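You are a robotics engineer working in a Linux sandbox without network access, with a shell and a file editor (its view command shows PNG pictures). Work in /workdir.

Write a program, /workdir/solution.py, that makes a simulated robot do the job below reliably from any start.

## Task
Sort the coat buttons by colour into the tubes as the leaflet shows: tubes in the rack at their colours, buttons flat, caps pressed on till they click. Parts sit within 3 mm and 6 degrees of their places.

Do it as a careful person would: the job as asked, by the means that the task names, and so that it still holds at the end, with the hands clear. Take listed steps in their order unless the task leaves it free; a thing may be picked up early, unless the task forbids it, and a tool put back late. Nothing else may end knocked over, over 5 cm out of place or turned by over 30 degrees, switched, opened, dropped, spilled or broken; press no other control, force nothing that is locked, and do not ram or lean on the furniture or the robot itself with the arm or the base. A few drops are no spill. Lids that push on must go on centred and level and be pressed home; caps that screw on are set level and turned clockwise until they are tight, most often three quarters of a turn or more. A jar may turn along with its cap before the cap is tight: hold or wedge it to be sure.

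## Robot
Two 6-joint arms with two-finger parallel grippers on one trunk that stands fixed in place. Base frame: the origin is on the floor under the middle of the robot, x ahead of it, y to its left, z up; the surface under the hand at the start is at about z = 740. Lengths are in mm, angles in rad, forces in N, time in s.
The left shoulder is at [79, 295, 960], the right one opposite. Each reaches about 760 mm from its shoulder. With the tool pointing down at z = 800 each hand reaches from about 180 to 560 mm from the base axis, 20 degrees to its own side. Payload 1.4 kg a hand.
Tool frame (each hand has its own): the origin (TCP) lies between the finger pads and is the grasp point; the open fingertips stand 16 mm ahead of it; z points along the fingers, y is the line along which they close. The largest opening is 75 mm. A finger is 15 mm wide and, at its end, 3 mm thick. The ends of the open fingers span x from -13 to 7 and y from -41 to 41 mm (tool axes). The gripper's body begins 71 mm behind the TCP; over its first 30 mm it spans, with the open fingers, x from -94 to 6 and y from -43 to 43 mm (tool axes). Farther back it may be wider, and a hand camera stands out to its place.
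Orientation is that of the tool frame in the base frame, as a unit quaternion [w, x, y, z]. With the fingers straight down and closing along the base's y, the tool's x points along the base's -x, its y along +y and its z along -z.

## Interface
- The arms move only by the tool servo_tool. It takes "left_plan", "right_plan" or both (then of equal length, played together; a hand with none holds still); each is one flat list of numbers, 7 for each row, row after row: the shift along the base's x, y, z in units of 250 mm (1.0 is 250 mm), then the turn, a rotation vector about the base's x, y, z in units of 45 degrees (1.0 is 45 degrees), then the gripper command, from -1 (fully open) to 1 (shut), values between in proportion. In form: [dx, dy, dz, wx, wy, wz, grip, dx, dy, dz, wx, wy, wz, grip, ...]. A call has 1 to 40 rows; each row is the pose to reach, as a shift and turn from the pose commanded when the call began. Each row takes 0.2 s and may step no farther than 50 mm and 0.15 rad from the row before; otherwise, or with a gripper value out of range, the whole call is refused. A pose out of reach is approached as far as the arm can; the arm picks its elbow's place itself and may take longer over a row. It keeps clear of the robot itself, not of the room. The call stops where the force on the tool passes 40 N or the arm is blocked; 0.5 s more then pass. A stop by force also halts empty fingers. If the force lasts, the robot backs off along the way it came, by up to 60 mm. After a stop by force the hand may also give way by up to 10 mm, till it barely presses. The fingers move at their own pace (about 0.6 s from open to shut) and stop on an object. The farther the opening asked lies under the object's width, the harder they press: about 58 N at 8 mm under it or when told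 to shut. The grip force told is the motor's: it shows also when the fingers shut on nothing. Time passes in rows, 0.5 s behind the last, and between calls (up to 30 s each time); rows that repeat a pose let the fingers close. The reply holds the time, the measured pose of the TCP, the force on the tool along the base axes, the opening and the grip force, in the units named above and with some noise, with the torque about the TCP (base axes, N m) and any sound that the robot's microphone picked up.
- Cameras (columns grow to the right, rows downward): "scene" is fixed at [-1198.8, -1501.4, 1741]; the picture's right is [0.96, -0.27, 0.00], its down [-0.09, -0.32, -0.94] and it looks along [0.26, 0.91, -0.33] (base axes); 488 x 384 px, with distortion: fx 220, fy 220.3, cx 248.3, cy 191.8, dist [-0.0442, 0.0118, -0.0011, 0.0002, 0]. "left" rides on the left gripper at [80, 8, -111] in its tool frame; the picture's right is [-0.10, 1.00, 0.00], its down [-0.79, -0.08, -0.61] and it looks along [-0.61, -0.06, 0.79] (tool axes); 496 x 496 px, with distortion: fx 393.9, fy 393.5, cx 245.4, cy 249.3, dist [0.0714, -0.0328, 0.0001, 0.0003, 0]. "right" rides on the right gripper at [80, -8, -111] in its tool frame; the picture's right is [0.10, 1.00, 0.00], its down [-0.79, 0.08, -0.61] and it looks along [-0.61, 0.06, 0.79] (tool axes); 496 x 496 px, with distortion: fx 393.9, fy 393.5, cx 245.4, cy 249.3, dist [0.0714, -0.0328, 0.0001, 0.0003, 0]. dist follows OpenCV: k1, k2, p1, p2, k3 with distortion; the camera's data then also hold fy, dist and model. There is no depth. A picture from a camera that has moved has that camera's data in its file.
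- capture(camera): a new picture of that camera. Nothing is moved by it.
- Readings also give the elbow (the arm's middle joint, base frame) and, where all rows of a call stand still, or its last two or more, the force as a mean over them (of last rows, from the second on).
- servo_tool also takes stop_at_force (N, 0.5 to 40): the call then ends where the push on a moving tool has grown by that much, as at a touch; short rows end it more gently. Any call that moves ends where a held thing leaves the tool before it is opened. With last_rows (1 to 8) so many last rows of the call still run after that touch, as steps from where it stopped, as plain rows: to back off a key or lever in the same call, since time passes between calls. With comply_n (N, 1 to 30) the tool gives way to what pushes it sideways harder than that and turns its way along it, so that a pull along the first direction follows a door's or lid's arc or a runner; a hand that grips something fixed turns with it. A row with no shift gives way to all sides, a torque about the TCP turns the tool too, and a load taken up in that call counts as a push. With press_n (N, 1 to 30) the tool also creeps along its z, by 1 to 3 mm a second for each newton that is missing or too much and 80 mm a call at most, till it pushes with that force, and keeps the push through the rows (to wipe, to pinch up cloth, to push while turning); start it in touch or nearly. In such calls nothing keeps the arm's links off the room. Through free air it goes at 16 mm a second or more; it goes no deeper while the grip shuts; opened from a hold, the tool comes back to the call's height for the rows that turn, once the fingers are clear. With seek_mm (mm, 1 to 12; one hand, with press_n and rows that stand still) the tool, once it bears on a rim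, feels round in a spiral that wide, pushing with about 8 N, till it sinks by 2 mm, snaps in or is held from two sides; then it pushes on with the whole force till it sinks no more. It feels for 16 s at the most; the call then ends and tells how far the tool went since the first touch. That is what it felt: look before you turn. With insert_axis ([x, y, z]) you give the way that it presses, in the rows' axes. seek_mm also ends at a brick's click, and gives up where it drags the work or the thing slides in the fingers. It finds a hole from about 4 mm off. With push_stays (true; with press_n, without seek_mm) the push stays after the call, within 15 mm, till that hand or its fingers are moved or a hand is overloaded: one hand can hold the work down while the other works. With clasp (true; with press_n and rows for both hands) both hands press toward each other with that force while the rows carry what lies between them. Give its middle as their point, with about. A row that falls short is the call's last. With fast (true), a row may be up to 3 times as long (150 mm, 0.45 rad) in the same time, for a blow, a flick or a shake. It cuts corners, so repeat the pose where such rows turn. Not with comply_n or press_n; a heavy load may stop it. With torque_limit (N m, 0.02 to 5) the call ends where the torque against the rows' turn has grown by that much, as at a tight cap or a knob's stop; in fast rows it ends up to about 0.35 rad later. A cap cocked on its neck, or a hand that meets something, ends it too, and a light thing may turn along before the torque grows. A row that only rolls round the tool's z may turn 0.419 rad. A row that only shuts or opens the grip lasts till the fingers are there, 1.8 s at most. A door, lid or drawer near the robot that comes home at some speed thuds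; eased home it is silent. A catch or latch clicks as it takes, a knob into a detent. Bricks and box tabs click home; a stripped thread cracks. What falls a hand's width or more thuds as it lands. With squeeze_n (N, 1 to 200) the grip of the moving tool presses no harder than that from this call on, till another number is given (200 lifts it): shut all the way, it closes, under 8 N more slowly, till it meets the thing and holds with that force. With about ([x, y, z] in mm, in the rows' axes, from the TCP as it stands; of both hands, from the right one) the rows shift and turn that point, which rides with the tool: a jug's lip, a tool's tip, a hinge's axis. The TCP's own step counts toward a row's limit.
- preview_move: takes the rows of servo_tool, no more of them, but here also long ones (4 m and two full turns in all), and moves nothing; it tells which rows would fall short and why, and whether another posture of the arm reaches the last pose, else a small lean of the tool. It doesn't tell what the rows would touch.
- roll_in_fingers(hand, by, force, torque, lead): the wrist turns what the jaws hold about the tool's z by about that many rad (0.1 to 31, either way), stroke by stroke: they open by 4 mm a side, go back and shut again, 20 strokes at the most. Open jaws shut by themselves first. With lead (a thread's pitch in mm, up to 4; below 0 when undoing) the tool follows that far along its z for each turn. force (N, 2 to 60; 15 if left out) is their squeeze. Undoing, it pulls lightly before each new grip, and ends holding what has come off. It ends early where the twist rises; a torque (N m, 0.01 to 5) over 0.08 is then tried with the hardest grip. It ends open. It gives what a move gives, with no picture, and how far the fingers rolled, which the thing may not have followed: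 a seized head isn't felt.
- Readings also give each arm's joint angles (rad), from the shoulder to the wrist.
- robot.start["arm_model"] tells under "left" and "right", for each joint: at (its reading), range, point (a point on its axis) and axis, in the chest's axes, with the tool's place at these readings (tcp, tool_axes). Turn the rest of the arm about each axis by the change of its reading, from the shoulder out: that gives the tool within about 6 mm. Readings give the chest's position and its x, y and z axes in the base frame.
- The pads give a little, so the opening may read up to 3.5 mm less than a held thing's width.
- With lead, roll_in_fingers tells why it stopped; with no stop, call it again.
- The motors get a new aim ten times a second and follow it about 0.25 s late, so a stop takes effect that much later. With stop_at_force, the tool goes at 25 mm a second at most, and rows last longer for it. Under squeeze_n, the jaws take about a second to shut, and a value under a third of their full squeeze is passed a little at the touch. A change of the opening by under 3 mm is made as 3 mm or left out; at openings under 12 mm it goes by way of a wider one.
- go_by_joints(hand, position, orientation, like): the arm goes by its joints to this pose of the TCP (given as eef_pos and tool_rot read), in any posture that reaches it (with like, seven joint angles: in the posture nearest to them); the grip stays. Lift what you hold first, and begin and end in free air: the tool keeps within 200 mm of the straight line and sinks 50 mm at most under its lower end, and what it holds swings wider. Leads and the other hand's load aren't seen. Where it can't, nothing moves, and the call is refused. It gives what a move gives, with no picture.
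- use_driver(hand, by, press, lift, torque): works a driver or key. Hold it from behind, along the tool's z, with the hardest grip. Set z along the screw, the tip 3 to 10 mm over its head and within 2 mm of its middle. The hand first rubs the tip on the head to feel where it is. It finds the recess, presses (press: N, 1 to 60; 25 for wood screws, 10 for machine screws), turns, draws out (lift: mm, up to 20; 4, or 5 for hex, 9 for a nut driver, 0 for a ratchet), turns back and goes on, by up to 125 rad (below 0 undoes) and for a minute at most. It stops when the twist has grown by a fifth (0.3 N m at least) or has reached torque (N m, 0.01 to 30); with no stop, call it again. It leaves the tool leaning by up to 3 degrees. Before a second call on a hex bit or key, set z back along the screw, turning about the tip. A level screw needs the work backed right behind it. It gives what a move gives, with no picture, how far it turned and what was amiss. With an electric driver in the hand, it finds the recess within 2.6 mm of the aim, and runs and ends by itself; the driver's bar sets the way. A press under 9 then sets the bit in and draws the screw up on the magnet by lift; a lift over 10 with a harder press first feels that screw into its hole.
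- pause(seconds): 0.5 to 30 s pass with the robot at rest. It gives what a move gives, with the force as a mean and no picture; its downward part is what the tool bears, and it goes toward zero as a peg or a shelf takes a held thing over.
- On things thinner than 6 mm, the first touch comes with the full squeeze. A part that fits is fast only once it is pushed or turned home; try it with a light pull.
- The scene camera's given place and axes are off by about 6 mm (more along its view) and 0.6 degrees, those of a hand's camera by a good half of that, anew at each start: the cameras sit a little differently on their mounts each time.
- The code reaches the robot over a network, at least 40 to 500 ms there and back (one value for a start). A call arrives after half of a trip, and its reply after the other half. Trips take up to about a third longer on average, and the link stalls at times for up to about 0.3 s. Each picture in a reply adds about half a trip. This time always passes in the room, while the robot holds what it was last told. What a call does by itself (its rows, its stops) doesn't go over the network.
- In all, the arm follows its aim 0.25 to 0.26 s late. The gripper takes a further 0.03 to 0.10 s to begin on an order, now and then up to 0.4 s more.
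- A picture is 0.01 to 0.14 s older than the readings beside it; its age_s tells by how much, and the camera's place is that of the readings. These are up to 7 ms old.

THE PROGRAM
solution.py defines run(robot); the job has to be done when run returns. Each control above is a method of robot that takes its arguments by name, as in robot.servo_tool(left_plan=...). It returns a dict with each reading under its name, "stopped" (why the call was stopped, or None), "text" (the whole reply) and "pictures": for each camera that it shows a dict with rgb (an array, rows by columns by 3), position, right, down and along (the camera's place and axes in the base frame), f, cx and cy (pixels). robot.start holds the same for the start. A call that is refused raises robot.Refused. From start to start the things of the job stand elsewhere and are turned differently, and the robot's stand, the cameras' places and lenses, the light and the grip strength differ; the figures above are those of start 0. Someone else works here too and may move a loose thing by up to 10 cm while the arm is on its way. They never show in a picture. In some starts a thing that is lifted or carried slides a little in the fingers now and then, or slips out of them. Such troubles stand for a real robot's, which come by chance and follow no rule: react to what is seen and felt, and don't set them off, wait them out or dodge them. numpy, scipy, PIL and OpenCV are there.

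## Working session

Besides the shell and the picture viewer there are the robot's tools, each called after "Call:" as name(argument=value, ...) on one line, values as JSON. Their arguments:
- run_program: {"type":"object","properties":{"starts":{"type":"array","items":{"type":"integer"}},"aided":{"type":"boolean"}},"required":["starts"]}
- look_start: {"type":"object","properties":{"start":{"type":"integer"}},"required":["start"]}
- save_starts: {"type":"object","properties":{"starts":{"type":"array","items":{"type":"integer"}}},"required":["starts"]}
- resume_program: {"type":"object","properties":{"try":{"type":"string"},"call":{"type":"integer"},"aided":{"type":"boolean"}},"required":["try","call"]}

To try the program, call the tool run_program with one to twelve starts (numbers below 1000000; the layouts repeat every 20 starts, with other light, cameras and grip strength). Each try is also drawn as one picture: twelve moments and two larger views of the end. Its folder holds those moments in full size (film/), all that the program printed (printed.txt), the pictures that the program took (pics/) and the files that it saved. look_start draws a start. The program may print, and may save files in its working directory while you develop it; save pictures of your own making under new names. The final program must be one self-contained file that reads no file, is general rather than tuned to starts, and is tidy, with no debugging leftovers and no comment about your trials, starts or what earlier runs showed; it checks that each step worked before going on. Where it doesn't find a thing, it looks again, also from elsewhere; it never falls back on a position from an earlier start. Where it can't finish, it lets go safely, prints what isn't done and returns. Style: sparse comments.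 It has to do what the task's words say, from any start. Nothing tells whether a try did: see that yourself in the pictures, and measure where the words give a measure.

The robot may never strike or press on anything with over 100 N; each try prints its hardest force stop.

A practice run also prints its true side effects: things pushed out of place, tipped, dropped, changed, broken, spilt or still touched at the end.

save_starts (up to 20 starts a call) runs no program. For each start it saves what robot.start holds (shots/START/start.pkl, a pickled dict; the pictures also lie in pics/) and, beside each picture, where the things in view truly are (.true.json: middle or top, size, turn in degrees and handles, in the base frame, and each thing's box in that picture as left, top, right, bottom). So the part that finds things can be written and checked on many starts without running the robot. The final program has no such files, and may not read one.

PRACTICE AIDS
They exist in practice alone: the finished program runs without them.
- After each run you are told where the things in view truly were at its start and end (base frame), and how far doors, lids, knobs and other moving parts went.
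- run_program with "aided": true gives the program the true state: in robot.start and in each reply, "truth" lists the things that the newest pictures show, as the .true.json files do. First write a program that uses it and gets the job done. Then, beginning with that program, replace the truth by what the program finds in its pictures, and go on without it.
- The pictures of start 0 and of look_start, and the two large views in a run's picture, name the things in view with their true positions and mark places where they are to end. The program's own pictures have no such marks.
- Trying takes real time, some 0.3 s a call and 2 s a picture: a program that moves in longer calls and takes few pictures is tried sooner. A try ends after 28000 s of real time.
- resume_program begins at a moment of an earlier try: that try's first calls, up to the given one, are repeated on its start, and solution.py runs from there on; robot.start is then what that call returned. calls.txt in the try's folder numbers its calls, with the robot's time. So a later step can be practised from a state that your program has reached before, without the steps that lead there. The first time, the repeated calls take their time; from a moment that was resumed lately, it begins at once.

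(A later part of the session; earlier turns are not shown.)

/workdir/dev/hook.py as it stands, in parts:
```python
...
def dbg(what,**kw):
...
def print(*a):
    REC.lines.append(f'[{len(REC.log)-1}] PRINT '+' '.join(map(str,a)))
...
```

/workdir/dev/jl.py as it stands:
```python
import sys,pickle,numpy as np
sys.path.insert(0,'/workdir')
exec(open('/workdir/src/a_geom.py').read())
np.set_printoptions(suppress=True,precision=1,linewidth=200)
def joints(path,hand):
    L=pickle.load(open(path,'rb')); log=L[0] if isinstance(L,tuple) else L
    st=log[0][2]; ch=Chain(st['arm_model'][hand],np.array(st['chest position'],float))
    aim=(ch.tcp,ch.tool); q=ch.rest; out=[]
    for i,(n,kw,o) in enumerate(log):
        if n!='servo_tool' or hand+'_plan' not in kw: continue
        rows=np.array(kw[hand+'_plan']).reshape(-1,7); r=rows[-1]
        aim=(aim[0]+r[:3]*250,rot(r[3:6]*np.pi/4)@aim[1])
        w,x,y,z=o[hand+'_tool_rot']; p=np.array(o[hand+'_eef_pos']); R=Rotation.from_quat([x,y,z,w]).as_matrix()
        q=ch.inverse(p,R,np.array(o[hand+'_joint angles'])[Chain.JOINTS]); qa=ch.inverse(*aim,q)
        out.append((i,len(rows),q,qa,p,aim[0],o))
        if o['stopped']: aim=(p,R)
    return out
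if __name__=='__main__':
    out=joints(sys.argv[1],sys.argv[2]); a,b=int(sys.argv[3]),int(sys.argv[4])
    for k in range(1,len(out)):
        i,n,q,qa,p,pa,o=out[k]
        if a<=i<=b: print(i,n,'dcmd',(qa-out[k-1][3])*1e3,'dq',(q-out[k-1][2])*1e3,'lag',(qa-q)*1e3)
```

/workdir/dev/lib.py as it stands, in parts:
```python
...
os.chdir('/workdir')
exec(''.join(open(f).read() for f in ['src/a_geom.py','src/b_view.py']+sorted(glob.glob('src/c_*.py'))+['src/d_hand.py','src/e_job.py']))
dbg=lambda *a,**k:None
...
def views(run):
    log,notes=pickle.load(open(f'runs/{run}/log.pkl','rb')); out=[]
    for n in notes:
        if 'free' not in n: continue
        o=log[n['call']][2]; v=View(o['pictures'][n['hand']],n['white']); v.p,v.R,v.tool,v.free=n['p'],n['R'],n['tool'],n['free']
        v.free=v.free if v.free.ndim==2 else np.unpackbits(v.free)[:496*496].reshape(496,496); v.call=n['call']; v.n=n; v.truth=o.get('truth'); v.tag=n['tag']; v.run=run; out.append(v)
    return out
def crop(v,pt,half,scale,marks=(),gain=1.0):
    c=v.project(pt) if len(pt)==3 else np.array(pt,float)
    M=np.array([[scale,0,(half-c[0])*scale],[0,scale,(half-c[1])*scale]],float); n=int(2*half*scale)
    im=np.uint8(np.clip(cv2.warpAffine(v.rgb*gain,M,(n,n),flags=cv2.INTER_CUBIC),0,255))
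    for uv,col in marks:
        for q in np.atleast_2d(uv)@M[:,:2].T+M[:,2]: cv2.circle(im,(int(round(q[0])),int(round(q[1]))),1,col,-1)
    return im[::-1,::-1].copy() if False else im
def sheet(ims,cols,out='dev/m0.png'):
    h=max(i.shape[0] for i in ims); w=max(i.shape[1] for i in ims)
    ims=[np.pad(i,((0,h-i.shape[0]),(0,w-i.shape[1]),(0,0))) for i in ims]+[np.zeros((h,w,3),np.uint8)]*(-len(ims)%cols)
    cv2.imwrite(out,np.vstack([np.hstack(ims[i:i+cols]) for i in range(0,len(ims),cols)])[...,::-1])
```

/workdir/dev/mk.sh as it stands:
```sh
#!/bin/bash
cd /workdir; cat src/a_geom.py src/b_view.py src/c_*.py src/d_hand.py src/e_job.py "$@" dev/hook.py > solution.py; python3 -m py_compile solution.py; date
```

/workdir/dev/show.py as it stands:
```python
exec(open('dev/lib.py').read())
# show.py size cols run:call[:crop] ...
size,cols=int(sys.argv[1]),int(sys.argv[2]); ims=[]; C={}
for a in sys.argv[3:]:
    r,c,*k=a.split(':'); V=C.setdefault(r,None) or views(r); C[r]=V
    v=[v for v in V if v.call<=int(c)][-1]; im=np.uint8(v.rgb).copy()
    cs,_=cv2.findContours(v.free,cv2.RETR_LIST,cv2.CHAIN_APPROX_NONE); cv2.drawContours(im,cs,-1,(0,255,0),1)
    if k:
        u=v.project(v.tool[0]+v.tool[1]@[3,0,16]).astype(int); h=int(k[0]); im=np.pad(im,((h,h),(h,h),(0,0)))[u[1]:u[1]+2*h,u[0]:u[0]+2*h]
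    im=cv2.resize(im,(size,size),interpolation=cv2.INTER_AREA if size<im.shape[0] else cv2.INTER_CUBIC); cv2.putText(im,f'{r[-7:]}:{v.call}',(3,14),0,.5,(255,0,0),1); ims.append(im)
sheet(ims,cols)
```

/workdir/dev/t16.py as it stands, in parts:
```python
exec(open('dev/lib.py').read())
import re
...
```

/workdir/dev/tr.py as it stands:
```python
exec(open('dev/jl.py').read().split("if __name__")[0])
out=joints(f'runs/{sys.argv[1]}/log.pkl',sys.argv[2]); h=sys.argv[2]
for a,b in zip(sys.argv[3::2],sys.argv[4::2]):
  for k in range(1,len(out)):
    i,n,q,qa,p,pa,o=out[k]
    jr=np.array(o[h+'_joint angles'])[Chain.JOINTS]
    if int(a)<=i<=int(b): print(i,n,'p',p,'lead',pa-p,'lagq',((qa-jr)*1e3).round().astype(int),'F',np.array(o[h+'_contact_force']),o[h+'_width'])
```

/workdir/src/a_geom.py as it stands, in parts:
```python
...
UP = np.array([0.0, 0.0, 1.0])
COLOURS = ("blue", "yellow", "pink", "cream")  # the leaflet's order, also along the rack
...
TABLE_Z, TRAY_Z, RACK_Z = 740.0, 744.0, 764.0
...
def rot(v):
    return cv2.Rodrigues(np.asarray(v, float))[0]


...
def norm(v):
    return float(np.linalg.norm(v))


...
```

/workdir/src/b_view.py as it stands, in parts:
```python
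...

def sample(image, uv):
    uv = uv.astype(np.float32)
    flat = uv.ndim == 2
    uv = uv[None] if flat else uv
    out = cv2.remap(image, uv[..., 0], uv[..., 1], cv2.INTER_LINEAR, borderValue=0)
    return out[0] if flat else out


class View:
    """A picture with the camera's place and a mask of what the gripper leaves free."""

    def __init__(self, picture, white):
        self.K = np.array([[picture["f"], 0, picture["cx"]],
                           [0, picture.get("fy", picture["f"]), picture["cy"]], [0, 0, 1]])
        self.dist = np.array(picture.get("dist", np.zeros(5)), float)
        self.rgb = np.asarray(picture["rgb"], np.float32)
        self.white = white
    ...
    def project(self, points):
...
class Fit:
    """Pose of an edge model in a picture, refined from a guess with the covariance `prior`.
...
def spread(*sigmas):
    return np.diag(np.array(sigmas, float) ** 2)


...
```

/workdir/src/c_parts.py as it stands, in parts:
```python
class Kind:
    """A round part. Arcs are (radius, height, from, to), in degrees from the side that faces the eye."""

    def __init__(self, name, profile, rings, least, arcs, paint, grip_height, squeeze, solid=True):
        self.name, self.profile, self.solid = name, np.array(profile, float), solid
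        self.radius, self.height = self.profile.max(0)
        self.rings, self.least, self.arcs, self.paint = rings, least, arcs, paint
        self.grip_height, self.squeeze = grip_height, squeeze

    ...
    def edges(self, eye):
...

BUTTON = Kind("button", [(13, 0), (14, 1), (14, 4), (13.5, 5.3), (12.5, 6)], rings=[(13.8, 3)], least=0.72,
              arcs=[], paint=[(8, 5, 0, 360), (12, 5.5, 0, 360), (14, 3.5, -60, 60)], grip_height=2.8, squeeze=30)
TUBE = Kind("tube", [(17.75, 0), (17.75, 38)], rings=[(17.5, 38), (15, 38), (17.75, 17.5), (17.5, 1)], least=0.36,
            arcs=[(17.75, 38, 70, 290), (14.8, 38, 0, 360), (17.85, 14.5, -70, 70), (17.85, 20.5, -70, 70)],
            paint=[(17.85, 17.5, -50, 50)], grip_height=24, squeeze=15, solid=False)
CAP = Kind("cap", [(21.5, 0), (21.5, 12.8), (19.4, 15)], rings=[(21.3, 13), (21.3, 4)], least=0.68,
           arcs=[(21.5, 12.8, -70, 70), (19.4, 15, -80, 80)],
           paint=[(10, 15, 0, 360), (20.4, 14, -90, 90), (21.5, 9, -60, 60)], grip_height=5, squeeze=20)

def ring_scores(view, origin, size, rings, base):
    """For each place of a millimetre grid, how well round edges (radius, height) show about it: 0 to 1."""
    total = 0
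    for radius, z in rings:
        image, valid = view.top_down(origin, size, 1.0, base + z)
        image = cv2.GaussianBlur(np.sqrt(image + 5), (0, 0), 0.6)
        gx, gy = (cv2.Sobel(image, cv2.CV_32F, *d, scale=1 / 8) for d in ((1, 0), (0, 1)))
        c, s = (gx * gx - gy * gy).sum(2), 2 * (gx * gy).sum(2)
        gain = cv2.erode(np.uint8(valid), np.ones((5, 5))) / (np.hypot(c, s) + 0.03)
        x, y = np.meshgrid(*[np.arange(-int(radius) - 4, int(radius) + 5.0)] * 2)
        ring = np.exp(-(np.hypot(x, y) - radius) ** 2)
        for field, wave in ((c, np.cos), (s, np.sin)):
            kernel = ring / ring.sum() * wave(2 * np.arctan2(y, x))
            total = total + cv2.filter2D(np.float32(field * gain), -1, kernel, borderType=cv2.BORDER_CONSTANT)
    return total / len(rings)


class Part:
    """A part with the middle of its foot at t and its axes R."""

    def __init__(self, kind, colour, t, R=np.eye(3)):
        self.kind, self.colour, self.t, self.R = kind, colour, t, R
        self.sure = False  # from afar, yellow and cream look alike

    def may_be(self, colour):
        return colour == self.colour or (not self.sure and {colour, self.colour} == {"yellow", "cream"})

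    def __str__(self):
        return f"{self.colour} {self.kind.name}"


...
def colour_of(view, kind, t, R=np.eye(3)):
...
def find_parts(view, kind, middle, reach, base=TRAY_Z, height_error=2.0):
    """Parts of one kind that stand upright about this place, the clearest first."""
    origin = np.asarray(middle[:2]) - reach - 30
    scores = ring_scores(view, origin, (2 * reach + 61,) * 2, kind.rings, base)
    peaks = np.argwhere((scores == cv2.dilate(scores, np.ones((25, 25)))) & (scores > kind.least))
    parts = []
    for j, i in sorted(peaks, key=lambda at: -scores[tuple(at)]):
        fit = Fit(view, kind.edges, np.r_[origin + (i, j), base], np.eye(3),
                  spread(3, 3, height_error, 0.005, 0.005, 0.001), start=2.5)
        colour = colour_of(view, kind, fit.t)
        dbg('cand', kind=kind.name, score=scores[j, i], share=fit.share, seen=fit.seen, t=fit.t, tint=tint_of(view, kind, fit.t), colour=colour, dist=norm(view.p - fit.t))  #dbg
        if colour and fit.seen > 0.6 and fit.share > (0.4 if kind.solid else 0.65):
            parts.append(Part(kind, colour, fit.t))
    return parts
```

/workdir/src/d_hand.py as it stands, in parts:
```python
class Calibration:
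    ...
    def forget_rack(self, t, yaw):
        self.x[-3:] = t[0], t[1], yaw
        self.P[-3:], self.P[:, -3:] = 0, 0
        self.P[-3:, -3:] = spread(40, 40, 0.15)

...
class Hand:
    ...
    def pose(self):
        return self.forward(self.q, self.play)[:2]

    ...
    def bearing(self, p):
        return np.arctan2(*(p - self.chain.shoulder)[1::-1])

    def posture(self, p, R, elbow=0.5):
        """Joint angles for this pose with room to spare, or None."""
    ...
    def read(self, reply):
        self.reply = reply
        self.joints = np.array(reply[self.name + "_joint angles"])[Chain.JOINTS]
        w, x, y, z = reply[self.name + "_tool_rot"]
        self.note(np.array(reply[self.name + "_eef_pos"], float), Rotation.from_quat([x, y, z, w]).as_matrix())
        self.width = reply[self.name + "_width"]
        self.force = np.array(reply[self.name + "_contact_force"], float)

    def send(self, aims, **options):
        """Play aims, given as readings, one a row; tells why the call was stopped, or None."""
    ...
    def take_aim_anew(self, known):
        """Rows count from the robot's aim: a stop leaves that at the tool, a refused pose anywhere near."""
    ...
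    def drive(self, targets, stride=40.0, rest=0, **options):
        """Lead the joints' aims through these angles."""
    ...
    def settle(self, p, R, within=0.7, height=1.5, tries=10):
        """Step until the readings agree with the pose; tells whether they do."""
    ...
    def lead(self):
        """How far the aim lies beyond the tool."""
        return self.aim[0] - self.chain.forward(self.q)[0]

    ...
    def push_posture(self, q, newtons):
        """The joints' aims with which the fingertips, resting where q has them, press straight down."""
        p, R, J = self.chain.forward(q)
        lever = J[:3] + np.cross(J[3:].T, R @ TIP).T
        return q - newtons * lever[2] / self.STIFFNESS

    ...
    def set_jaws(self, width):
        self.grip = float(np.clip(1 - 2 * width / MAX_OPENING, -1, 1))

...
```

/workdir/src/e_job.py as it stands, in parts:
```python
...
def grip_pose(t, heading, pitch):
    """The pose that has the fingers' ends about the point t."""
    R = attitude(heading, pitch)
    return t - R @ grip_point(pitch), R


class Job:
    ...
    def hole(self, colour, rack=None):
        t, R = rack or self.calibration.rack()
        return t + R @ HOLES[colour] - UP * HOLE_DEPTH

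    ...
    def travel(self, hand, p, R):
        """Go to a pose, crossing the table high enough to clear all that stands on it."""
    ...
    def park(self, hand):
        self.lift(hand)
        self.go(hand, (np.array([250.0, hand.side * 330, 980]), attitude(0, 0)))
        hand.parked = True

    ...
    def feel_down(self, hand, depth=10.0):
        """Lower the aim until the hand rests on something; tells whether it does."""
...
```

View /workdir/dev/m0.png

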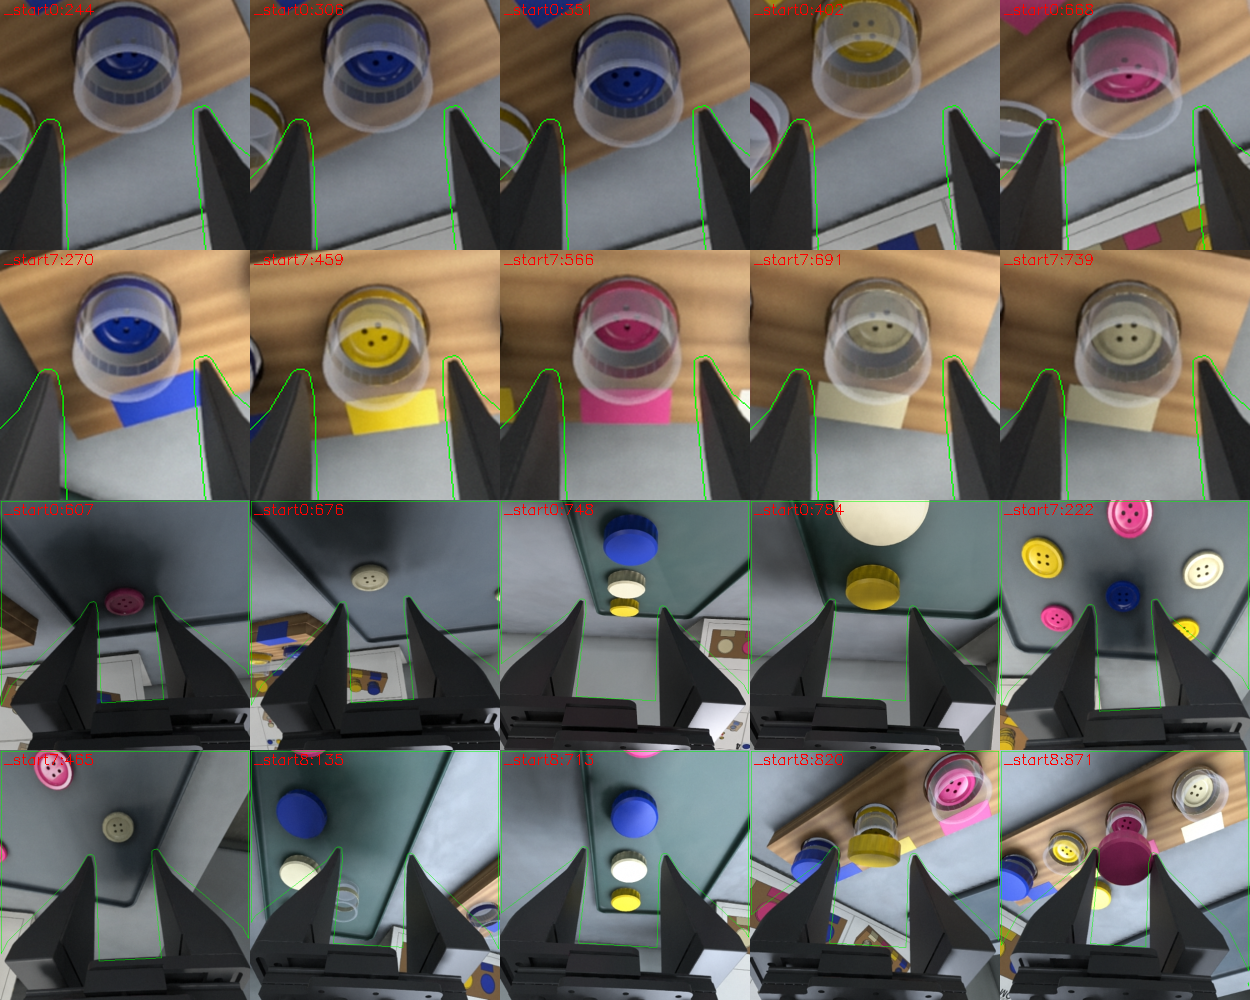

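```bash
cd /workdir && sed -n '/^\[6[0-9][0-9]\] pick pink/,/^\[67/p' runs/014_start0/dbg.txt | grep -E "held|aim off|tube \[|TRUTH|grip|floor" | cut -c1-120 | tail -14; cat > dev/t17.py <<'E'
exec(open('dev/lib.py').read())
ims=[]
for run,calls in (('014_start0',(219,240,635,650,664)),('014_start7',(250,400,440,670,720))):
    V=views(run)
    for c in calls:
        v=[v for v in V if v.call>=c-12 and v.n['held']][0] if c not in(219,240,664) else [v for v in V if v.call==c][0]
        k,col,t,R=v.n['held']; p,Q=v.tool
        f=Fit(v,BUTTON.edges,p+Q@t,Q@R,spread(1.5,1.5,1,.01,.01,.01),start=3.5)
        im=crop(v,f.t+UP*3,52,2.4,[(f.uv[f.on_edge][::2],(0,255,0)),(v.project(BUTTON.edges((v.p-f.t)@f.R)[0]@f.R.T+f.t)[~f.on_edge][::2],(255,0,0))],1.3)
        cv2.putText(im,f'{v.call} {f.share:.2f}',(3,14),0,.5,(255,255,255),1); ims.append(im)
sheet(ims,5)
E
python3 dev/t17.py
```

```text
[625]   floor 743.1
[633]   grip miss [-1.9  0.6 -0.6] width 26.9 F 28.3
[637]   held [-1.2 -0.1  0.3] tilt [-0.1  2.2  0.0] share 0.92 seen 0.71 w 26.9
[637]   tube [-0.8  0.1  0.0] tilt [-0.4 -0.4] share 0.98 seen 0.97
[637]   aim off [ 2.2 -0.8 25.3]
[642]   held [0.0 0.2 0.4] tilt [ 0.1  1.0 -0.0] share 0.88 seen 0.72 w 26.9
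[642]   tube [-0.9  0.1 -0.3] tilt [-0.2 -0.3] share 0.80 seen 0.57
[642]   aim off [ 0.1 -0.4  3.2]
[664]   held [-0.1  0.1  0.4] tilt [ 0.1  1.3 -0.0] share 0.84 seen 0.71 w 26.9
[664]   tube [-0.7  0.1 -0.2] tilt [-0.2 -0.2] share 0.74 seen 0.52
[664]   aim off [ 2.6  0.0 -1.1]
[664]   TRUTH tube 531 -8 771 t0; button 530 -8 759 t0; button 532 -9 765 t0; button 530 -8 793 t0
[668]   TRUTH tube 531 -8 771 t0; button 530 -8 759 t0; button 531 -9 765 t0; button 532 -8 771 t0
```

View /workdir/dev/m0.png

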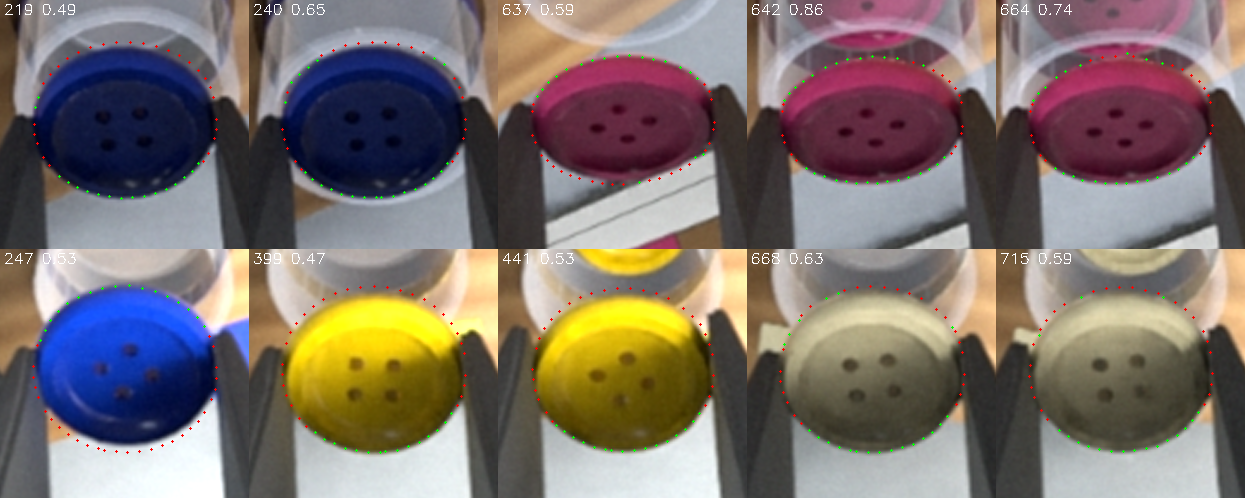

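```bash
cd /workdir && nproc && cat > dev/t18.py <<'E'
exec(open('dev/lib.py').read())
from multiprocessing import Pool
S=[]
for run in ('014_start0','014_start7','014_start8'):
    for v in views(run):
        if v.n['held'] and v.n['held'][0]=='button':
            k,col,t,R=v.n['held']; p,Q=v.tool; S.append((v,p+Q@t,Q@R))
S=S[::2]
def ev(prof):
    K=Kind('b',prof,[],0,[],[],0,0); out=[]
    for v,t,R in S:
        f=Fit(v,K.edges,t,R,spread(2.5,2.5,2.5,.008,.008,.001),start=3.5)
        r=np.abs(f.residual[f.visible]); ray=(t-v.p)/norm(t-v.p)
        out.append((np.exp(-r**2/.5).mean(),f.share,f.x[:3]@ray))
    o=np.array(out); return o.mean(0),o[:,2].std()
profs=[[(rb,0),(14,a),(14,b),(rm,zm),(rt,6)] for rb,a in((13,1),(12.5,1.5),(12,2),(11,2)) for b,rm,zm,rt in((4,13.5,5.3,12.5),(4,13.4,5,12),(3.5,13.2,5,11.5),(3,13,5,11))]
with Pool(8) as P:
    for p,r in zip(profs,P.map(ev,profs)): print(p,r[0],round(r[1],2))
E
OMP_NUM_THREADS=1 python3 dev/t18.py
```

```text
2
[(13, 0), (14, 1), (14, 4), (13.5, 5.3), (12.5, 6)] [0.67 0.79 1.63] 1.43
[(13, 0), (14, 1), (14, 4), (13.4, 5), (12, 6)] [0.74 0.88 1.69] 1.45
[(13, 0), (14, 1), (14, 3.5), (13.2, 5), (11.5, 6)] [0.78 0.9  1.28] 1.43
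[(13, 0), (14, 1), (14, 3), (13, 5), (11, 6)] [0.8  0.9  0.69] 1.47
[(12.5, 0), (14, 1.5), (14, 4), (13.5, 5.3), (12.5, 6)] [0.75 0.88 1.77] 1.46
[(12.5, 0), (14, 1.5), (14, 4), (13.4, 5), (12, 6)] [0.78 0.91 1.01] 1.42
[(12.5, 0), (14, 1.5), (14, 3.5), (13.2, 5), (11.5, 6)] [0.79 0.9  0.4 ] 1.4
[(12.5, 0), (14, 1.5), (14, 3), (13, 5), (11, 6)] [ 0.78  0.89 -0.14] 1.33
[(12, 0), (14, 2), (14, 4), (13.5, 5.3), (12.5, 6)] [0.78 0.9  1.09] 1.42
[(12, 0), (14, 2), (14, 4), (13.4, 5), (12, 6)] [0.76 0.89 0.11] 1.36
[(12, 0), (14, 2), (14, 3.5), (13.2, 5), (11.5, 6)] [ 0.76  0.87 -0.16] 1.14
[(12, 0), (14, 2), (14, 3), (13, 5), (11, 6)] [ 0.76  0.87 -0.54] 1.18
[(11, 0), (14, 2), (14, 4), (13.5, 5.3), (12.5, 6)] [0.78 0.9  1.05] 1.44
[(11, 0), (14, 2), (14, 4), (13.4, 5), (12, 6)] [0.76 0.89 0.11] 1.35
[(11, 0), (14, 2), (14, 3.5), (13.2, 5), (11.5, 6)] [ 0.76  0.87 -0.18] 1.17
[(11, 0), (14, 2), (14, 3), (13, 5), (11, 6)] [ 0.76  0.87 -0.56] 1.21
```

```bash
cd /workdir && python3 - <<'E'
s=open('src/c_parts.py').read()
a=s.index('def ring_scores'); b=s.index('class Part:')
s=s[:a]+'''def outline_scores(view, kind, places):
    """How well the picture's edges run along those of such a part, stood at each of these places: 0 to 1."""
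    blur = max(0.6, 0.5 * view.K[0, 0] / norm(view.p - places.mean(0)))
    image = cv2.GaussianBlur(np.sqrt(view.image + 5), (0, 0), blur)
    gx, gy = (cv2.Sobel(image, cv2.CV_32F, *d, scale=blur / 8) for d in ((1, 0), (0, 1)))
    c, s = (gx * gx - gy * gy).sum(2), 2 * (gx * gy).sum(2)
    free = np.float32(view.free)
    field = np.dstack([c * free / (np.hypot(c, s) + 0.01), s * free / (np.hypot(c, s) + 0.01), free])
    facing = (view.p - places) @ [1, 1j, 0]
    facing /= np.abs(facing) + 1e-9
    points, tangents = (a[::3] for a in kind.edges(np.array([100.0, 0, 130])))
    total = seen = 0
    for point, tangent in zip(points, tangents):
        spot, along = facing * complex(*point[:2]), facing * complex(*tangent[:2])
        spot = places + np.c_[spot.real, spot.imag, np.full(len(places), point[2])]
        uv = view.project(spot)
        along = (view.project(spot + 0.3 * np.c_[along.real, along.imag, 0 * along.real]) - uv) @ [1, 1j]
        wave = -(along / (np.abs(along) + 1e-9)) ** 2
        found = sample(field, uv)
        total, seen = total + found[:, 0] * wave.real + found[:, 1] * wave.imag, seen + found[:, 2]
    return total / np.maximum(seen, 0.8 * len(points))


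'''+s[b:]
a=s.index('    origin = np.asarray(middle[:2]) - reach - 30'); b=s.index("        colour = colour_of(view, kind, fit.t)")
s=s[:a]+'''    pitch = 1.0 if reach < 60 else 1.5
    x, y = np.meshgrid(*[middle[i] + np.arange(-reach, reach, pitch) for i in (0, 1)])
    places = np.stack([x, y, np.full_like(x, base)], -1)
    uv = view.project(places)
    shown = (sample(view.free, uv) > 0) | (reach < 60)
    scores = np.zeros(x.shape, np.float32)
    if shown.any():
        scores[shown] = outline_scores(view, kind, places[shown])
    peaks = np.argwhere((scores == cv2.dilate(scores, np.ones((int(24 / pitch) + 1,) * 2))) & (scores > kind.least))
    parts = []
    for j, i in sorted(peaks, key=lambda at: -scores[tuple(at)]):
        fit = Fit(view, kind.edges, places[j, i], np.eye(3), spread(3, 3, height_error, 0.005, 0.005, 0.001), start=2.5)
'''+s[b:]
s=s.replace('def __init__(self, name, profile, rings, least, arcs,','def __init__(self, name, profile, least, arcs,').replace('self.rings, self.least, self.arcs, self.paint = rings, least, arcs, paint','self.least, self.arcs, self.paint = least, arcs, paint')
s=s.replace('[(13, 0), (14, 1), (14, 4), (13.5, 5.3), (12.5, 6)], rings=[(13.8, 3)], least=0.72','[(12.5, 0), (14, 1.5), (14, 3.5), (13.2, 5), (11.5, 6)], least=0.5')
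s=s.replace('rings=[(17.5, 38), (15, 38), (17.75, 17.5), (17.5, 1)], least=0.36','least=0.4').replace('rings=[(21.3, 13), (21.3, 4)], least=0.68','least=0.45')
open('src/c_parts.py','w').write(s)
s=open('src/b_view.py').read()
old=s[s.index('def sample(image, uv):'):s.index('class View:')]
s=s.replace(old,'''def sample(image, uv):
    """The image's values at these pixel positions."""
    flat = np.asarray(uv, np.float32).reshape(-1, 2)
    grid = np.pad(flat, ((0, -len(flat) % 256), (0, 0))).reshape(-1, 256, 2)
    out = cv2.remap(image, grid, None, cv2.INTER_LINEAR, borderValue=0)
    return out.reshape(-1, *image.shape[2:])[:len(flat)].reshape(*uv.shape[:-1], *image.shape[2:])


''')
open('src/b_view.py','w').write(s)
E
cat > dev/t19.py <<'E'
exec(open('dev/lib.py').read())
import time
from multiprocessing import Pool
KN={'button':BUTTON,'tube':TUBE,'cap':CAP}
def kindof(n): return 'button' if n=='coat button' else 'cap' if n=='tube cap' else 'tube' if n.endswith('banded tube') else None
def work(run):
    global dbg
    out=[]; log,notes=pickle.load(open(f'runs/{run}/log.pkl','rb'))
    for v in views(run):
        if v.n['held'] or abs(v.tool[0][1])<110 or v.call<38: continue
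        far=v.tool[0][2]>930
        T=[(kindof(t['name']),np.array(t['centre'])) for t in v.truth if kindof(t['name']) and t['centre'][2]<766]
        kinds=['button'] if v.n['hand']=='left' else ['tube','cap']
        for k in kinds:
            C=[]; dbg=lambda what,**kw:C.append(kw)
            t0=time.time()
            if far: find_parts(v,KN[k],v.p+[240,0,0],230)
            else:
                tip=v.tool[0]+v.tool[1]@[3,0,16]; find_parts(v,KN[k],tip,30,TRAY_Z,3.0)
            for c in C:
                d=[(norm(c['t'][:2]-p[:2]),n) for n,p in T]+[(99,'none')]; d,n=min(d)
                out.append(dict(c,run=run,call=v.call,far=far,true=n if d<12 else 'none',d=d))
            if not far:
                for n,p in T:
                    if n==k and norm((p-tip)[:2])<20 and not any(norm(c['t'][:2]-p[:2])<12 for c in C): out.append(dict(kind=k,run=run,call=v.call,far=far,true='MISSED',score=0,share=0,seen=0,colour=None))
    return out
runs=sys.argv[1:]
with Pool(2) as P: R=sum(P.map(work,runs),[])
pickle.dump(R,open('dev/cands.pkl','wb'))
for far in (1,0):
  for k in KN:
    for tr in ('button','tube','cap','none','MISSED'):
        c=[r for r in R if r['far']==far and r['kind']==k and r['true']==tr and (r['colour'] or tr in(k,'MISSED'))]
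        if c: print(far,k,tr,len(c),'score',np.percentile([r['score'] for r in c],[0,5,50,95,100]),'share',np.percentile([r['share'] for r in c],[0,5,50,95,100]),[f"{r['run'][-2:]}:{r['call']}" for r in c][:8] if tr=='MISSED' else '')
E
time OMP_NUM_THREADS=1 python3 dev/t19.py 014_start0 014_start7 014_start8
```

```text
1 button button 67 score [0.73 0.87 0.96 0.98 0.98] share [0.38 0.41 0.59 0.92 0.94] 
1 button none 375 score [0.5  0.51 0.76 0.98 0.98] share [0.24 0.42 0.6  0.96 1.  ] 
1 tube tube 16 score [0.69 0.7  0.78 0.84 0.85] share [0.62 0.69 0.87 0.98 0.99] 
1 tube cap 59 score [0.55 0.55 0.66 0.69 0.76] share [0.26 0.28 0.34 0.46 0.49] 
1 tube none 134 score [0.4  0.43 0.63 0.75 0.8 ] share [0.25 0.3  0.4  0.79 0.99] 
1 cap tube 2 score [0.55 0.56 0.61 0.65 0.66] share [0.47 0.48 0.52 0.56 0.56] 
1 cap cap 136 score [0.47 0.62 0.96 0.97 0.98] share [0.25 0.63 0.83 0.96 0.97] 
1 cap none 70 score [0.45 0.47 0.88 0.97 0.98] share [0.29 0.4  0.65 0.93 0.96] 
0 button button 58 score [0.65 0.77 0.97 0.99 0.99] share [0.4  0.73 0.94 1.   1.  ] 
0 button none 64 score [0.5  0.62 0.98 0.99 0.99] share [0.19 0.38 0.97 1.   1.  ] 
0 button MISSED 24 score [0. 0. 0. 0. 0.] share [0. 0. 0. 0. 0.] ['t0:351', 't0:351', 't7:276', 't8:197', 't8:199', 't8:204', 't8:295', 't8:297']
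0 tube tube 6 score [0.78 0.79 0.89 0.93 0.94] share [0.79 0.81 0.89 0.94 0.95] 
0 tube none 16 score [0.4  0.42 0.59 0.92 0.94] share [0.28 0.29 0.4  0.99 1.  ] 
0 tube MISSED 6 score [0. 0. 0. 0. 0.] share [0. 0. 0. 0. 0.] ['t7:68', 't7:128', 't8:44', 't8:73', 't8:102', 't8:149']
0 cap tube 3 score [0.49 0.49 0.53 0.59 0.6 ] share [0.3  0.3  0.33 0.36 0.37] 
0 cap cap 27 score [0.77 0.79 0.91 0.96 0.96] share [0.71 0.72 0.81 0.89 0.92] 
0 cap none 20 score [0.5  0.51 0.89 0.96 0.96] share [0.11 0.13 0.81 0.91 0.94] 
0 cap MISSED 2 score [0. 0. 0. 0. 0.] share [0. 0. 0. 0. 0.] ['t7:813', 't7:815']
real	0m39.702s
user	1m2.174s
sys	0m3.374s
```

```bash
cd /workdir && python3 - <<'E'
s=open('dev/t19.py').read()
s=s.replace("    for v in views(run):\n","    ALL=[(n,np.array(c)) for n,c in {(kindof(t['name']),tuple(t['centre'])) for _,_,o in log for t in o.get('truth') or [] if kindof(t['name']) and t['centre'][2]<766 and t['tilt']<10}]\n    for v in views(run):\n")
s=s.replace("for n,p in T]+[(99","for n,p in ALL]+[(99").replace("if n==k and norm((p-tip)[:2])<20 and","if n==k and p[2]<753+11*(k=='tube') and norm((p-tip)[:2])<20 and")
open('dev/t19.py','w').write(s)
E
OMP_NUM_THREADS=1 python3 dev/t19.py 014_start0 014_start7 014_start8; python3 dev/show.py 250 5 014_start8:197 014_start8:199 014_start8:204 014_start7:276 014_start7:68 014_start7:128 014_start8:44 014_start8:73 014_start7:813 014_start7:815
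```

```text
1 button button 86 score [0.51 0.56 0.96 0.98 0.98] share [0.34 0.4  0.58 0.92 0.94] 
1 button none 358 score [0.5  0.51 0.78 0.98 0.98] share [0.24 0.42 0.6  0.96 1.  ] 
1 tube tube 17 score [0.69 0.7  0.78 0.84 0.85] share [0.62 0.7  0.86 0.98 0.99] 
1 tube cap 67 score [0.55 0.55 0.66 0.72 0.76] share [0.26 0.29 0.35 0.46 0.49] 
1 tube none 125 score [0.4  0.43 0.63 0.75 0.8 ] share [0.25 0.29 0.4  0.77 0.99] 
1 cap tube 2 score [0.55 0.56 0.61 0.65 0.66] share [0.47 0.48 0.52 0.56 0.56] 
1 cap cap 145 score [0.47 0.63 0.95 0.97 0.98] share [0.25 0.64 0.83 0.96 0.97] 
1 cap none 61 score [0.45 0.47 0.87 0.97 0.98] share [0.29 0.39 0.63 0.93 0.96] 
0 button button 58 score [0.65 0.77 0.97 0.99 0.99] share [0.4  0.73 0.94 1.   1.  ] 
0 button none 64 score [0.5  0.62 0.98 0.99 0.99] share [0.19 0.38 0.97 1.   1.  ] 
0 button MISSED 22 score [0. 0. 0. 0. 0.] share [0. 0. 0. 0. 0.] ['t7:276', 't8:197', 't8:199', 't8:204', 't8:295', 't8:297', 't8:343', 't8:345']
0 tube button 1 score [0.61 0.61 0.61 0.61 0.61] share [0.3 0.3 0.3 0.3 0.3] 
0 tube tube 7 score [0.78 0.79 0.88 0.93 0.94] share [0.79 0.81 0.9  0.97 0.97] 
0 tube none 14 score [0.4  0.41 0.57 0.93 0.94] share [0.28 0.29 0.4  0.99 1.  ] 
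0 tube MISSED 6 score [0. 0. 0. 0. 0.] share [0. 0. 0. 0. 0.] ['t7:68', 't7:128', 't8:44', 't8:73', 't8:102', 't8:149']
0 cap tube 3 score [0.49 0.49 0.53 0.59 0.6 ] share [0.3  0.3  0.33 0.36 0.37] 
0 cap cap 29 score [0.77 0.8  0.92 0.96 0.96] share [0.71 0.72 0.81 0.9  0.92] 
0 cap none 18 score [0.5  0.51 0.86 0.96 0.96] share [0.11 0.13 0.74 0.92 0.94] 
0 cap MISSED 2 score [0. 0. 0. 0. 0.] share [0. 0. 0. 0. 0.] ['t7:813', 't7:815']
```

View /workdir/dev/m0.png

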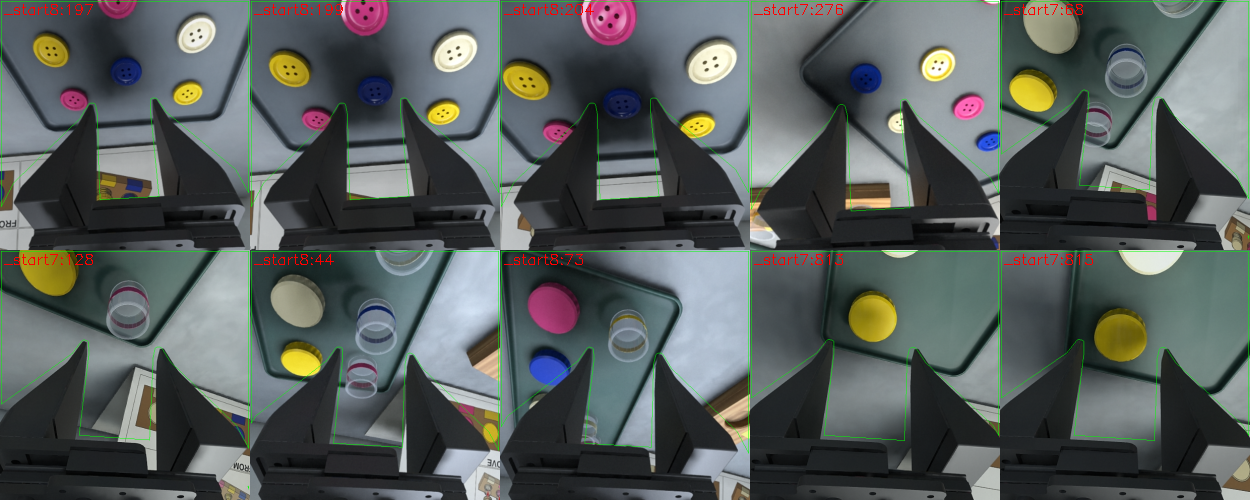

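```bash
cd /workdir && sed -i 's/d<12/d<24/; s/\[:2\])<12 for c in C/[:2])<24 for c in C/' dev/t19.py && OMP_NUM_THREADS=1 python3 dev/t19.py 014_start0 014_start7 014_start8; python3 - <<'E'
exec(open('/workdir/dev/lib.py').read())
R=pickle.load(open('dev/cands.pkl','rb'))
for far in (1,0):
  for k in('button','tube','cap'):
    c=[r for r in R if r['far']==far and r['kind']==k and r['true']==k and r['score']>.65 and 'tint' in r and 15<r['tint'][0]<85]
    print(far,k,np.sort([r['tint'][1] for r in c])[::max(1,len(c)//24)])
print([(r['run'][-1],r['call'],r['kind'],r['t'].round(),round(r['score'],2),round(r['share'],2),round(r['seen'],2),r['colour']) for r in R if r['true']=='none' and r['score']>.78 and r['colour'] and r['share']>.5][::6])
E
```

```text
1 button button 244 score [0.5  0.57 0.96 0.98 0.98] share [0.34 0.44 0.6  0.98 1.  ] 
1 button none 204 score [0.5  0.51 0.64 0.97 0.98] share [0.24 0.41 0.58 0.89 1.  ] 
1 tube tube 23 score [0.69 0.7  0.78 0.84 0.85] share [0.62 0.7  0.89 0.99 0.99] 
1 tube cap 132 score [0.49 0.56 0.66 0.72 0.76] share [0.25 0.28 0.35 0.44 0.49] 
1 tube none 54 score [0.4  0.42 0.45 0.73 0.74] share [0.29 0.33 0.42 0.75 0.82] 
1 cap tube 3 score [0.55 0.56 0.59 0.65 0.66] share [0.42 0.43 0.47 0.55 0.56] 
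1 cap cap 172 score [0.47 0.65 0.96 0.97 0.98] share [0.25 0.6  0.83 0.96 0.97] 
1 cap none 33 score [0.45 0.46 0.53 0.96 0.97] share [0.29 0.33 0.46 0.7  0.81] 
0 button button 97 score [0.61 0.75 0.97 0.99 0.99] share [0.38 0.69 0.96 1.   1.  ] 
0 button none 25 score [0.5  0.5  0.98 0.99 0.99] share [0.19 0.23 0.98 1.   1.  ] 
0 tube button 3 score [0.45 0.47 0.61 0.72 0.73] share [0.3  0.3  0.34 0.44 0.45] 
0 tube tube 14 score [0.4  0.41 0.89 0.94 0.94] share [0.28 0.28 0.91 0.99 1.  ] 
0 tube cap 5 score [0.49 0.51 0.56 0.57 0.57] share [0.29 0.29 0.3  0.31 0.31] 
0 tube none 1 score [0.4 0.4 0.4 0.4 0.4] share [0.48 0.48 0.48 0.48 0.48] 
0 cap button 2 score [0.65 0.65 0.66 0.66 0.66] share [0.36 0.38 0.52 0.67 0.69] 
0 cap tube 6 score [0.49 0.5  0.61 0.82 0.85] share [0.3  0.31 0.39 0.65 0.7 ] 
0 cap cap 33 score [0.5  0.52 0.91 0.96 0.96] share [0.11 0.14 0.81 0.9  0.92] 
0 cap none 9 score [0.87 0.89 0.94 0.96 0.96] share [0.78 0.81 0.88 0.93 0.94] 
1 button [0.11 0.15 0.16 0.17 0.18 0.18 0.19 0.19 0.19 0.2  0.21 0.22 0.23 0.23 0.29 0.41 0.45 0.47 0.49 0.56 0.59 0.61 0.64 0.66 0.69 0.7  0.71 0.71 0.74 0.8 ]
1 tube [0.14 0.16 0.16 0.16 0.17 0.19 0.23 0.24 0.24 0.34 0.69]
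1 cap [0.18 0.2  0.21 0.21 0.22 0.23 0.24 0.24 0.24 0.25 0.26 0.26 0.26 0.26 0.27 0.27 0.27 0.27 0.28 0.85 0.86 0.87 0.87 0.89 0.9  0.9  0.9  0.91 0.92]
0 button [0.24 0.24 0.25 0.25 0.26 0.26 0.26 0.27 0.27 0.27 0.27 0.27 0.28 0.28 0.29 0.3  0.3  0.3  0.3  0.3  0.3  0.31 0.32 0.32 0.82 0.84 0.85 0.85 0.86 0.86 0.88 0.89 0.9  0.92 0.92 0.93 0.93 0.93 0.93
 0.93 0.93 0.94 0.94]
0 tube [0.17 0.26 0.28 0.81 0.85 0.95]
0 cap [0.22 0.22 0.23 0.27 0.27 0.27 0.28 0.87 0.87 0.88 0.88 0.89 0.89]
[('7', 199, 'button', array([641., 253., 745.]), np.float32(0.8), np.float64(0.64), np.float64(1.0), 'blue'), ('7', 314, 'button', array([386., 399., 744.]), np.float32(0.96), np.float64(0.64), np.float64(1.0), 'cream'), ('7', 316, 'button', array([636., 255., 745.]), np.float32(0.78), np.float64(0.66), np.float64(1.0), 'blue'), ('7', 324, 'button', array([614., 265., 744.]), np.float32(0.85), np.float64(0.89), np.float64(1.0), 'blue'), ('7', 332, 'button', array([405., 340., 744.]), np.float32(0.98), np.float64(0.62), np.float64(1.0), 'blue'), ('7', 339, 'button', array([407., 339., 739.]), np.float32(0.96), np.float64(0.97), np.float64(1.0), 'blue'), ('7', 433, 'button', array([439., 397., 741.]), np.float32(0.99), np.float64(0.96), np.float64(1.0), 'yellow'), ('7', 520, 'button', array([347., 342., 745.]), np.float32(0.99), np.float64(0.93), np.float64(1.0), 'pink'), ('7', 648, 'button', array([383., 398., 746.]), np.float32(0.98), np.float64(1.0), np.float64(1.0), 'cream'), ('8', 184, 'button', array([600.,  36., 744.]), np.float32(0.83), np.float64(0.51), np.float64(1.0), 'yellow'), ('8', 288, 'button', array([628., 281., 744.]), np.float32(0.83), np.float64(0.92), np.float64(1.0), 'blue'), ('8', 727, 'cap', array([ 429., -244.,  744.]), np.float32(0.93), np.float64(0.85), np.float64(1.0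), 'blue'), ('8', 935, 'cap', array([ 500., -231.,  745.]), np.float32(0.91), np.float64(0.91), np.float64(1.0), 'cream')]
```

```bash
cd /workdir && (python3 dev/tr.py 014_start8 right 773 776; python3 dev/tr.py 014_start7 right 1021 1024;  python3 dev/tr.py 014_start7 right 875 876; python3 dev/tr.py 014_start0 right 884 887; python3 dev/tr.py 014_start8 right 925 926) | cut -c1-140; cat > dev/t20.py <<'E'
exec(open('dev/lib.py').read())
import json
class Rb: pass
worst=[]
for s in range(20):
    r=Rb(); r.start=pickle.load(open(f'shots/{s}/start.pkl','rb')); J=Job(r)
    T=[t for f in glob.glob(f'shots/{s}/pics/*.true.json') for t in json.load(open(f))['things'] if t['name']=='tube rack'][0]
    J.calibration.forget_rack(np.array(T['centre']),np.radians(T['yaw'])); row=[]
    for c in COLOURS:
        top=J.hole(c)+UP*44; best=None
        for h in J.hands:
            for pitch in np.arange(-.3,.7,.04):
                q=h.posture(*grip_pose(top,h.bearing(top),pitch),0.3)
                if q is not None:
                    lag=h.push_posture(q,30)-q; 
                    if best is None or abs(lag[3])<abs(best[0][3]): best=(lag,h.name,pitch,q,norm((top-h.chain.shoulder)[:2]))
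        row.append(best)
    b=max(row,key=lambda b:abs(b[0][3])); print(s,b[1],round(np.degrees(b[2])),'r',round(b[4]),'lag',b[0][1:4],'elbow',b[3][2].round(2))
E
python3 dev/t20.py
```

```text
773 2 p [442.9 -27.8 808.7] lead [-23.4 -16.7 -78. ] lagq [  1 144  62 -73   1  -1] F [-4.4 -3.4 25.1] 0.0
774 2 p [441.5 -28.9 807. ] lead [-26.8 -19.1 -88.3] lagq [ -1 170  59 -80   0  -1] F [-0.5 -0.4 29.2] 0.0
775 2 p [440.  -29.7 802.4] lead [-30.3 -22.1 -95.5] lagq [ -1 179  72 -94   0  -2] F [-1.6 -1.1 31.1] 0.0
776 2 p [439.  -31.  811.4] lead [ -34.6  -24.8 -116.1] lagq [   1  214   95 -135    6   -2] F [2.2 2.4 4.1] 0.0
1021 2 p [367.   94.3 809.2] lead [-36.6 -47.  -82.2] lagq [  0 142  83  24   1   1] F [-1.2 -3.  22.6] 0.2
1022 2 p [366.5  92.9 806.7] lead [-42.9 -54.5 -91.6] lagq [  0 162  94  26   0   1] F [ 0.4  0.5 26.5] 0.2
1023 2 p [365.   92.  801.7] lead [-48.4 -62.7 -98.1] lagq [ -1 177 105  33   0   1] F [ 3.1  3.3 29.6] 0.2
1024 2 p [368.3  96.  814.2] lead [ -58.9  -76.1 -121.6] lagq [ -1 226 118  42  -1   1] F [-1.4 -2.4  4.4] 0.2
875 2 p [325.3  46.  805. ] lead [-15.4 -21.9 -85.7] lagq [  -2  159   78 -130    5    2] F [ 0.1  0.3 28.9] 0.0
876 2 p [324.3  45.1 801.3] lead [-17.3 -24.9 -92.6] lagq [  -2  177   80 -140    6    2] F [ 0.4  2.2 33.7] 0.0
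884 3 p [517.2  61.4 814.6] lead [-46.5 -36.8 -72.4] lagq [  1  95  58 104   2   0] F [ 0.7  1.6 12.8] 0.0
885 3 p [514.9  60.6 812.2] lead [-60.  -48.5 -88.5] lagq [ -1 119  78 129   4   2] F [-3.3 -1.8 15.5] 0.0
886 3 p [513.7  59.6 808.9] lead [ -75.2  -60.4 -102. ] lagq [ -1 145  85 169  -1  -1] F [ 1.6  1.5 20.8] 0.0
887 3 p [519.3  63.1 817.9] lead [ -97.6  -77.1 -126.1] lagq [ -1 186 102 220  -5  -3] F [-1.7 -2.2  3.1] 0.0
925 1 p [311.  -13.1 808.9] lead [  4.1   2.3 -75.4] lagq [  -2  140   64 -228    3   -2] F [-0.6 -1.4 33.7] 0.0
926 1 p [310.2 -14.3 806.4] lead [  4.7   3.  -82.2] lagq [  -2  151   72 -255    4   -2] F [-2.  -1.4 35. ] 0.0
0 right 17 r 551 lag [0.2  0.1  0.08] elbow 0.54
1 left 10 r 367 lag [ 0.13  0.08 -0.01] elbow 1.83
2 left 24 r 587 lag [0.21 0.12 0.18] elbow 0.4
3 right 10 r 354 lag [ 0.12  0.08 -0.01] elbow 1.9
4 left 10 r 494 lag [ 0.18  0.09 -0.01] elbow 0.95
5 right 10 r 448 lag [ 0.16  0.09 -0.01] elbow 1.34
6 right 10 r 366 lag [ 0.13  0.08 -0.01] elbow 1.84
7 left 10 r 393 lag [ 0.14  0.08 -0.01] elbow 1.7
8 right 10 r 370 lag [ 0.13  0.08 -0.01] elbow 1.82
9 right 10 r 371 lag [ 0.13  0.08 -0.01] elbow 1.81
10 left 22 r 570 lag [0.21 0.11 0.15] elbow 0.59
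11 right 10 r 512 lag [ 0.18  0.09 -0.01] elbow 0.71
12 right 22 r 569 lag [0.21 0.11 0.15] elbow 0.6
13 right 10 r 497 lag [ 0.18  0.09 -0.01] elbow 0.91
14 left 10 r 373 lag [ 0.13  0.08 -0.01] elbow 1.81
15 left 10 r 352 lag [ 0.12  0.08 -0.01] elbow 1.91
16 left 10 r 368 lag [ 0.13  0.08 -0.01] elbow 1.83
17 right 15 r 540 lag [0.19 0.1  0.05] elbow 0.57
18 right 22 r 574 lag [0.21 0.11 0.15] elbow 0.48
19 right 10 r 416 lag [ 0.15  0.08 -0.01] elbow 1.56
```

```bash
cd /workdir && cat > dev/e5.py <<'E'

def run(robot):
    job=Job(robot); h=job.right
    for hand in job.hands: job.park(hand)
    top=np.array([79+570*np.cos(.2),-295-570*np.sin(.2),740.])
    for pitch in np.arange(.3,.9,.04):
        if h.posture(*grip_pose(top,h.bearing(top),pitch),0.45) is not None: break
    hd=h.bearing(top); p,R=grip_pose(top,hd,pitch); Z=rot(UP*hd)
    def show(tag): dbg('print',text=f'{tag} t {h.reply["t"]} {(h.pose()[0]-p0)@Z} lead {h.lead()@Z} F {h.force@Z} {h.reply["stopped"]} {[(k,v) for k,v in h.reply.items() if "press" in k or "push" in k or "went" in k]}')
    h.set_jaws(0)
    for mode in 'abc':
        job.travel(h,p+UP*40,R); h.settle(p+UP*25,R,3,3)
        for k in range(3):
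            if job.feel_down(h,10): break
        q=h.q; p0=h.pose()[0]; show(f'touch {mode} pitch {pitch:.2f}')
        if mode=='a':
            for n in range(8,36,2):
                s=h.drive([h.push_posture(q,n)],stride=12.)
                if n>14: show(n)
                if s: break
        if mode in'bc':
            if mode=='c': h.drive([h.push_posture(q,16)],stride=12.); show('pre')
            for k in range(2):
                h.send([h.aim]*25,press_n=27,insert_axis=[0,0,-1]); show('press')
                dbg('print',text=str([l for l in h.reply['text'].split('\n') if not l.startswith(('left','right_','chest','t:'))]))
        h.take_aim_anew(False); show('anew')
E
dev/mk.sh dev/e5.py
```

```text
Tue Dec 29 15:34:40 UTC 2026
```

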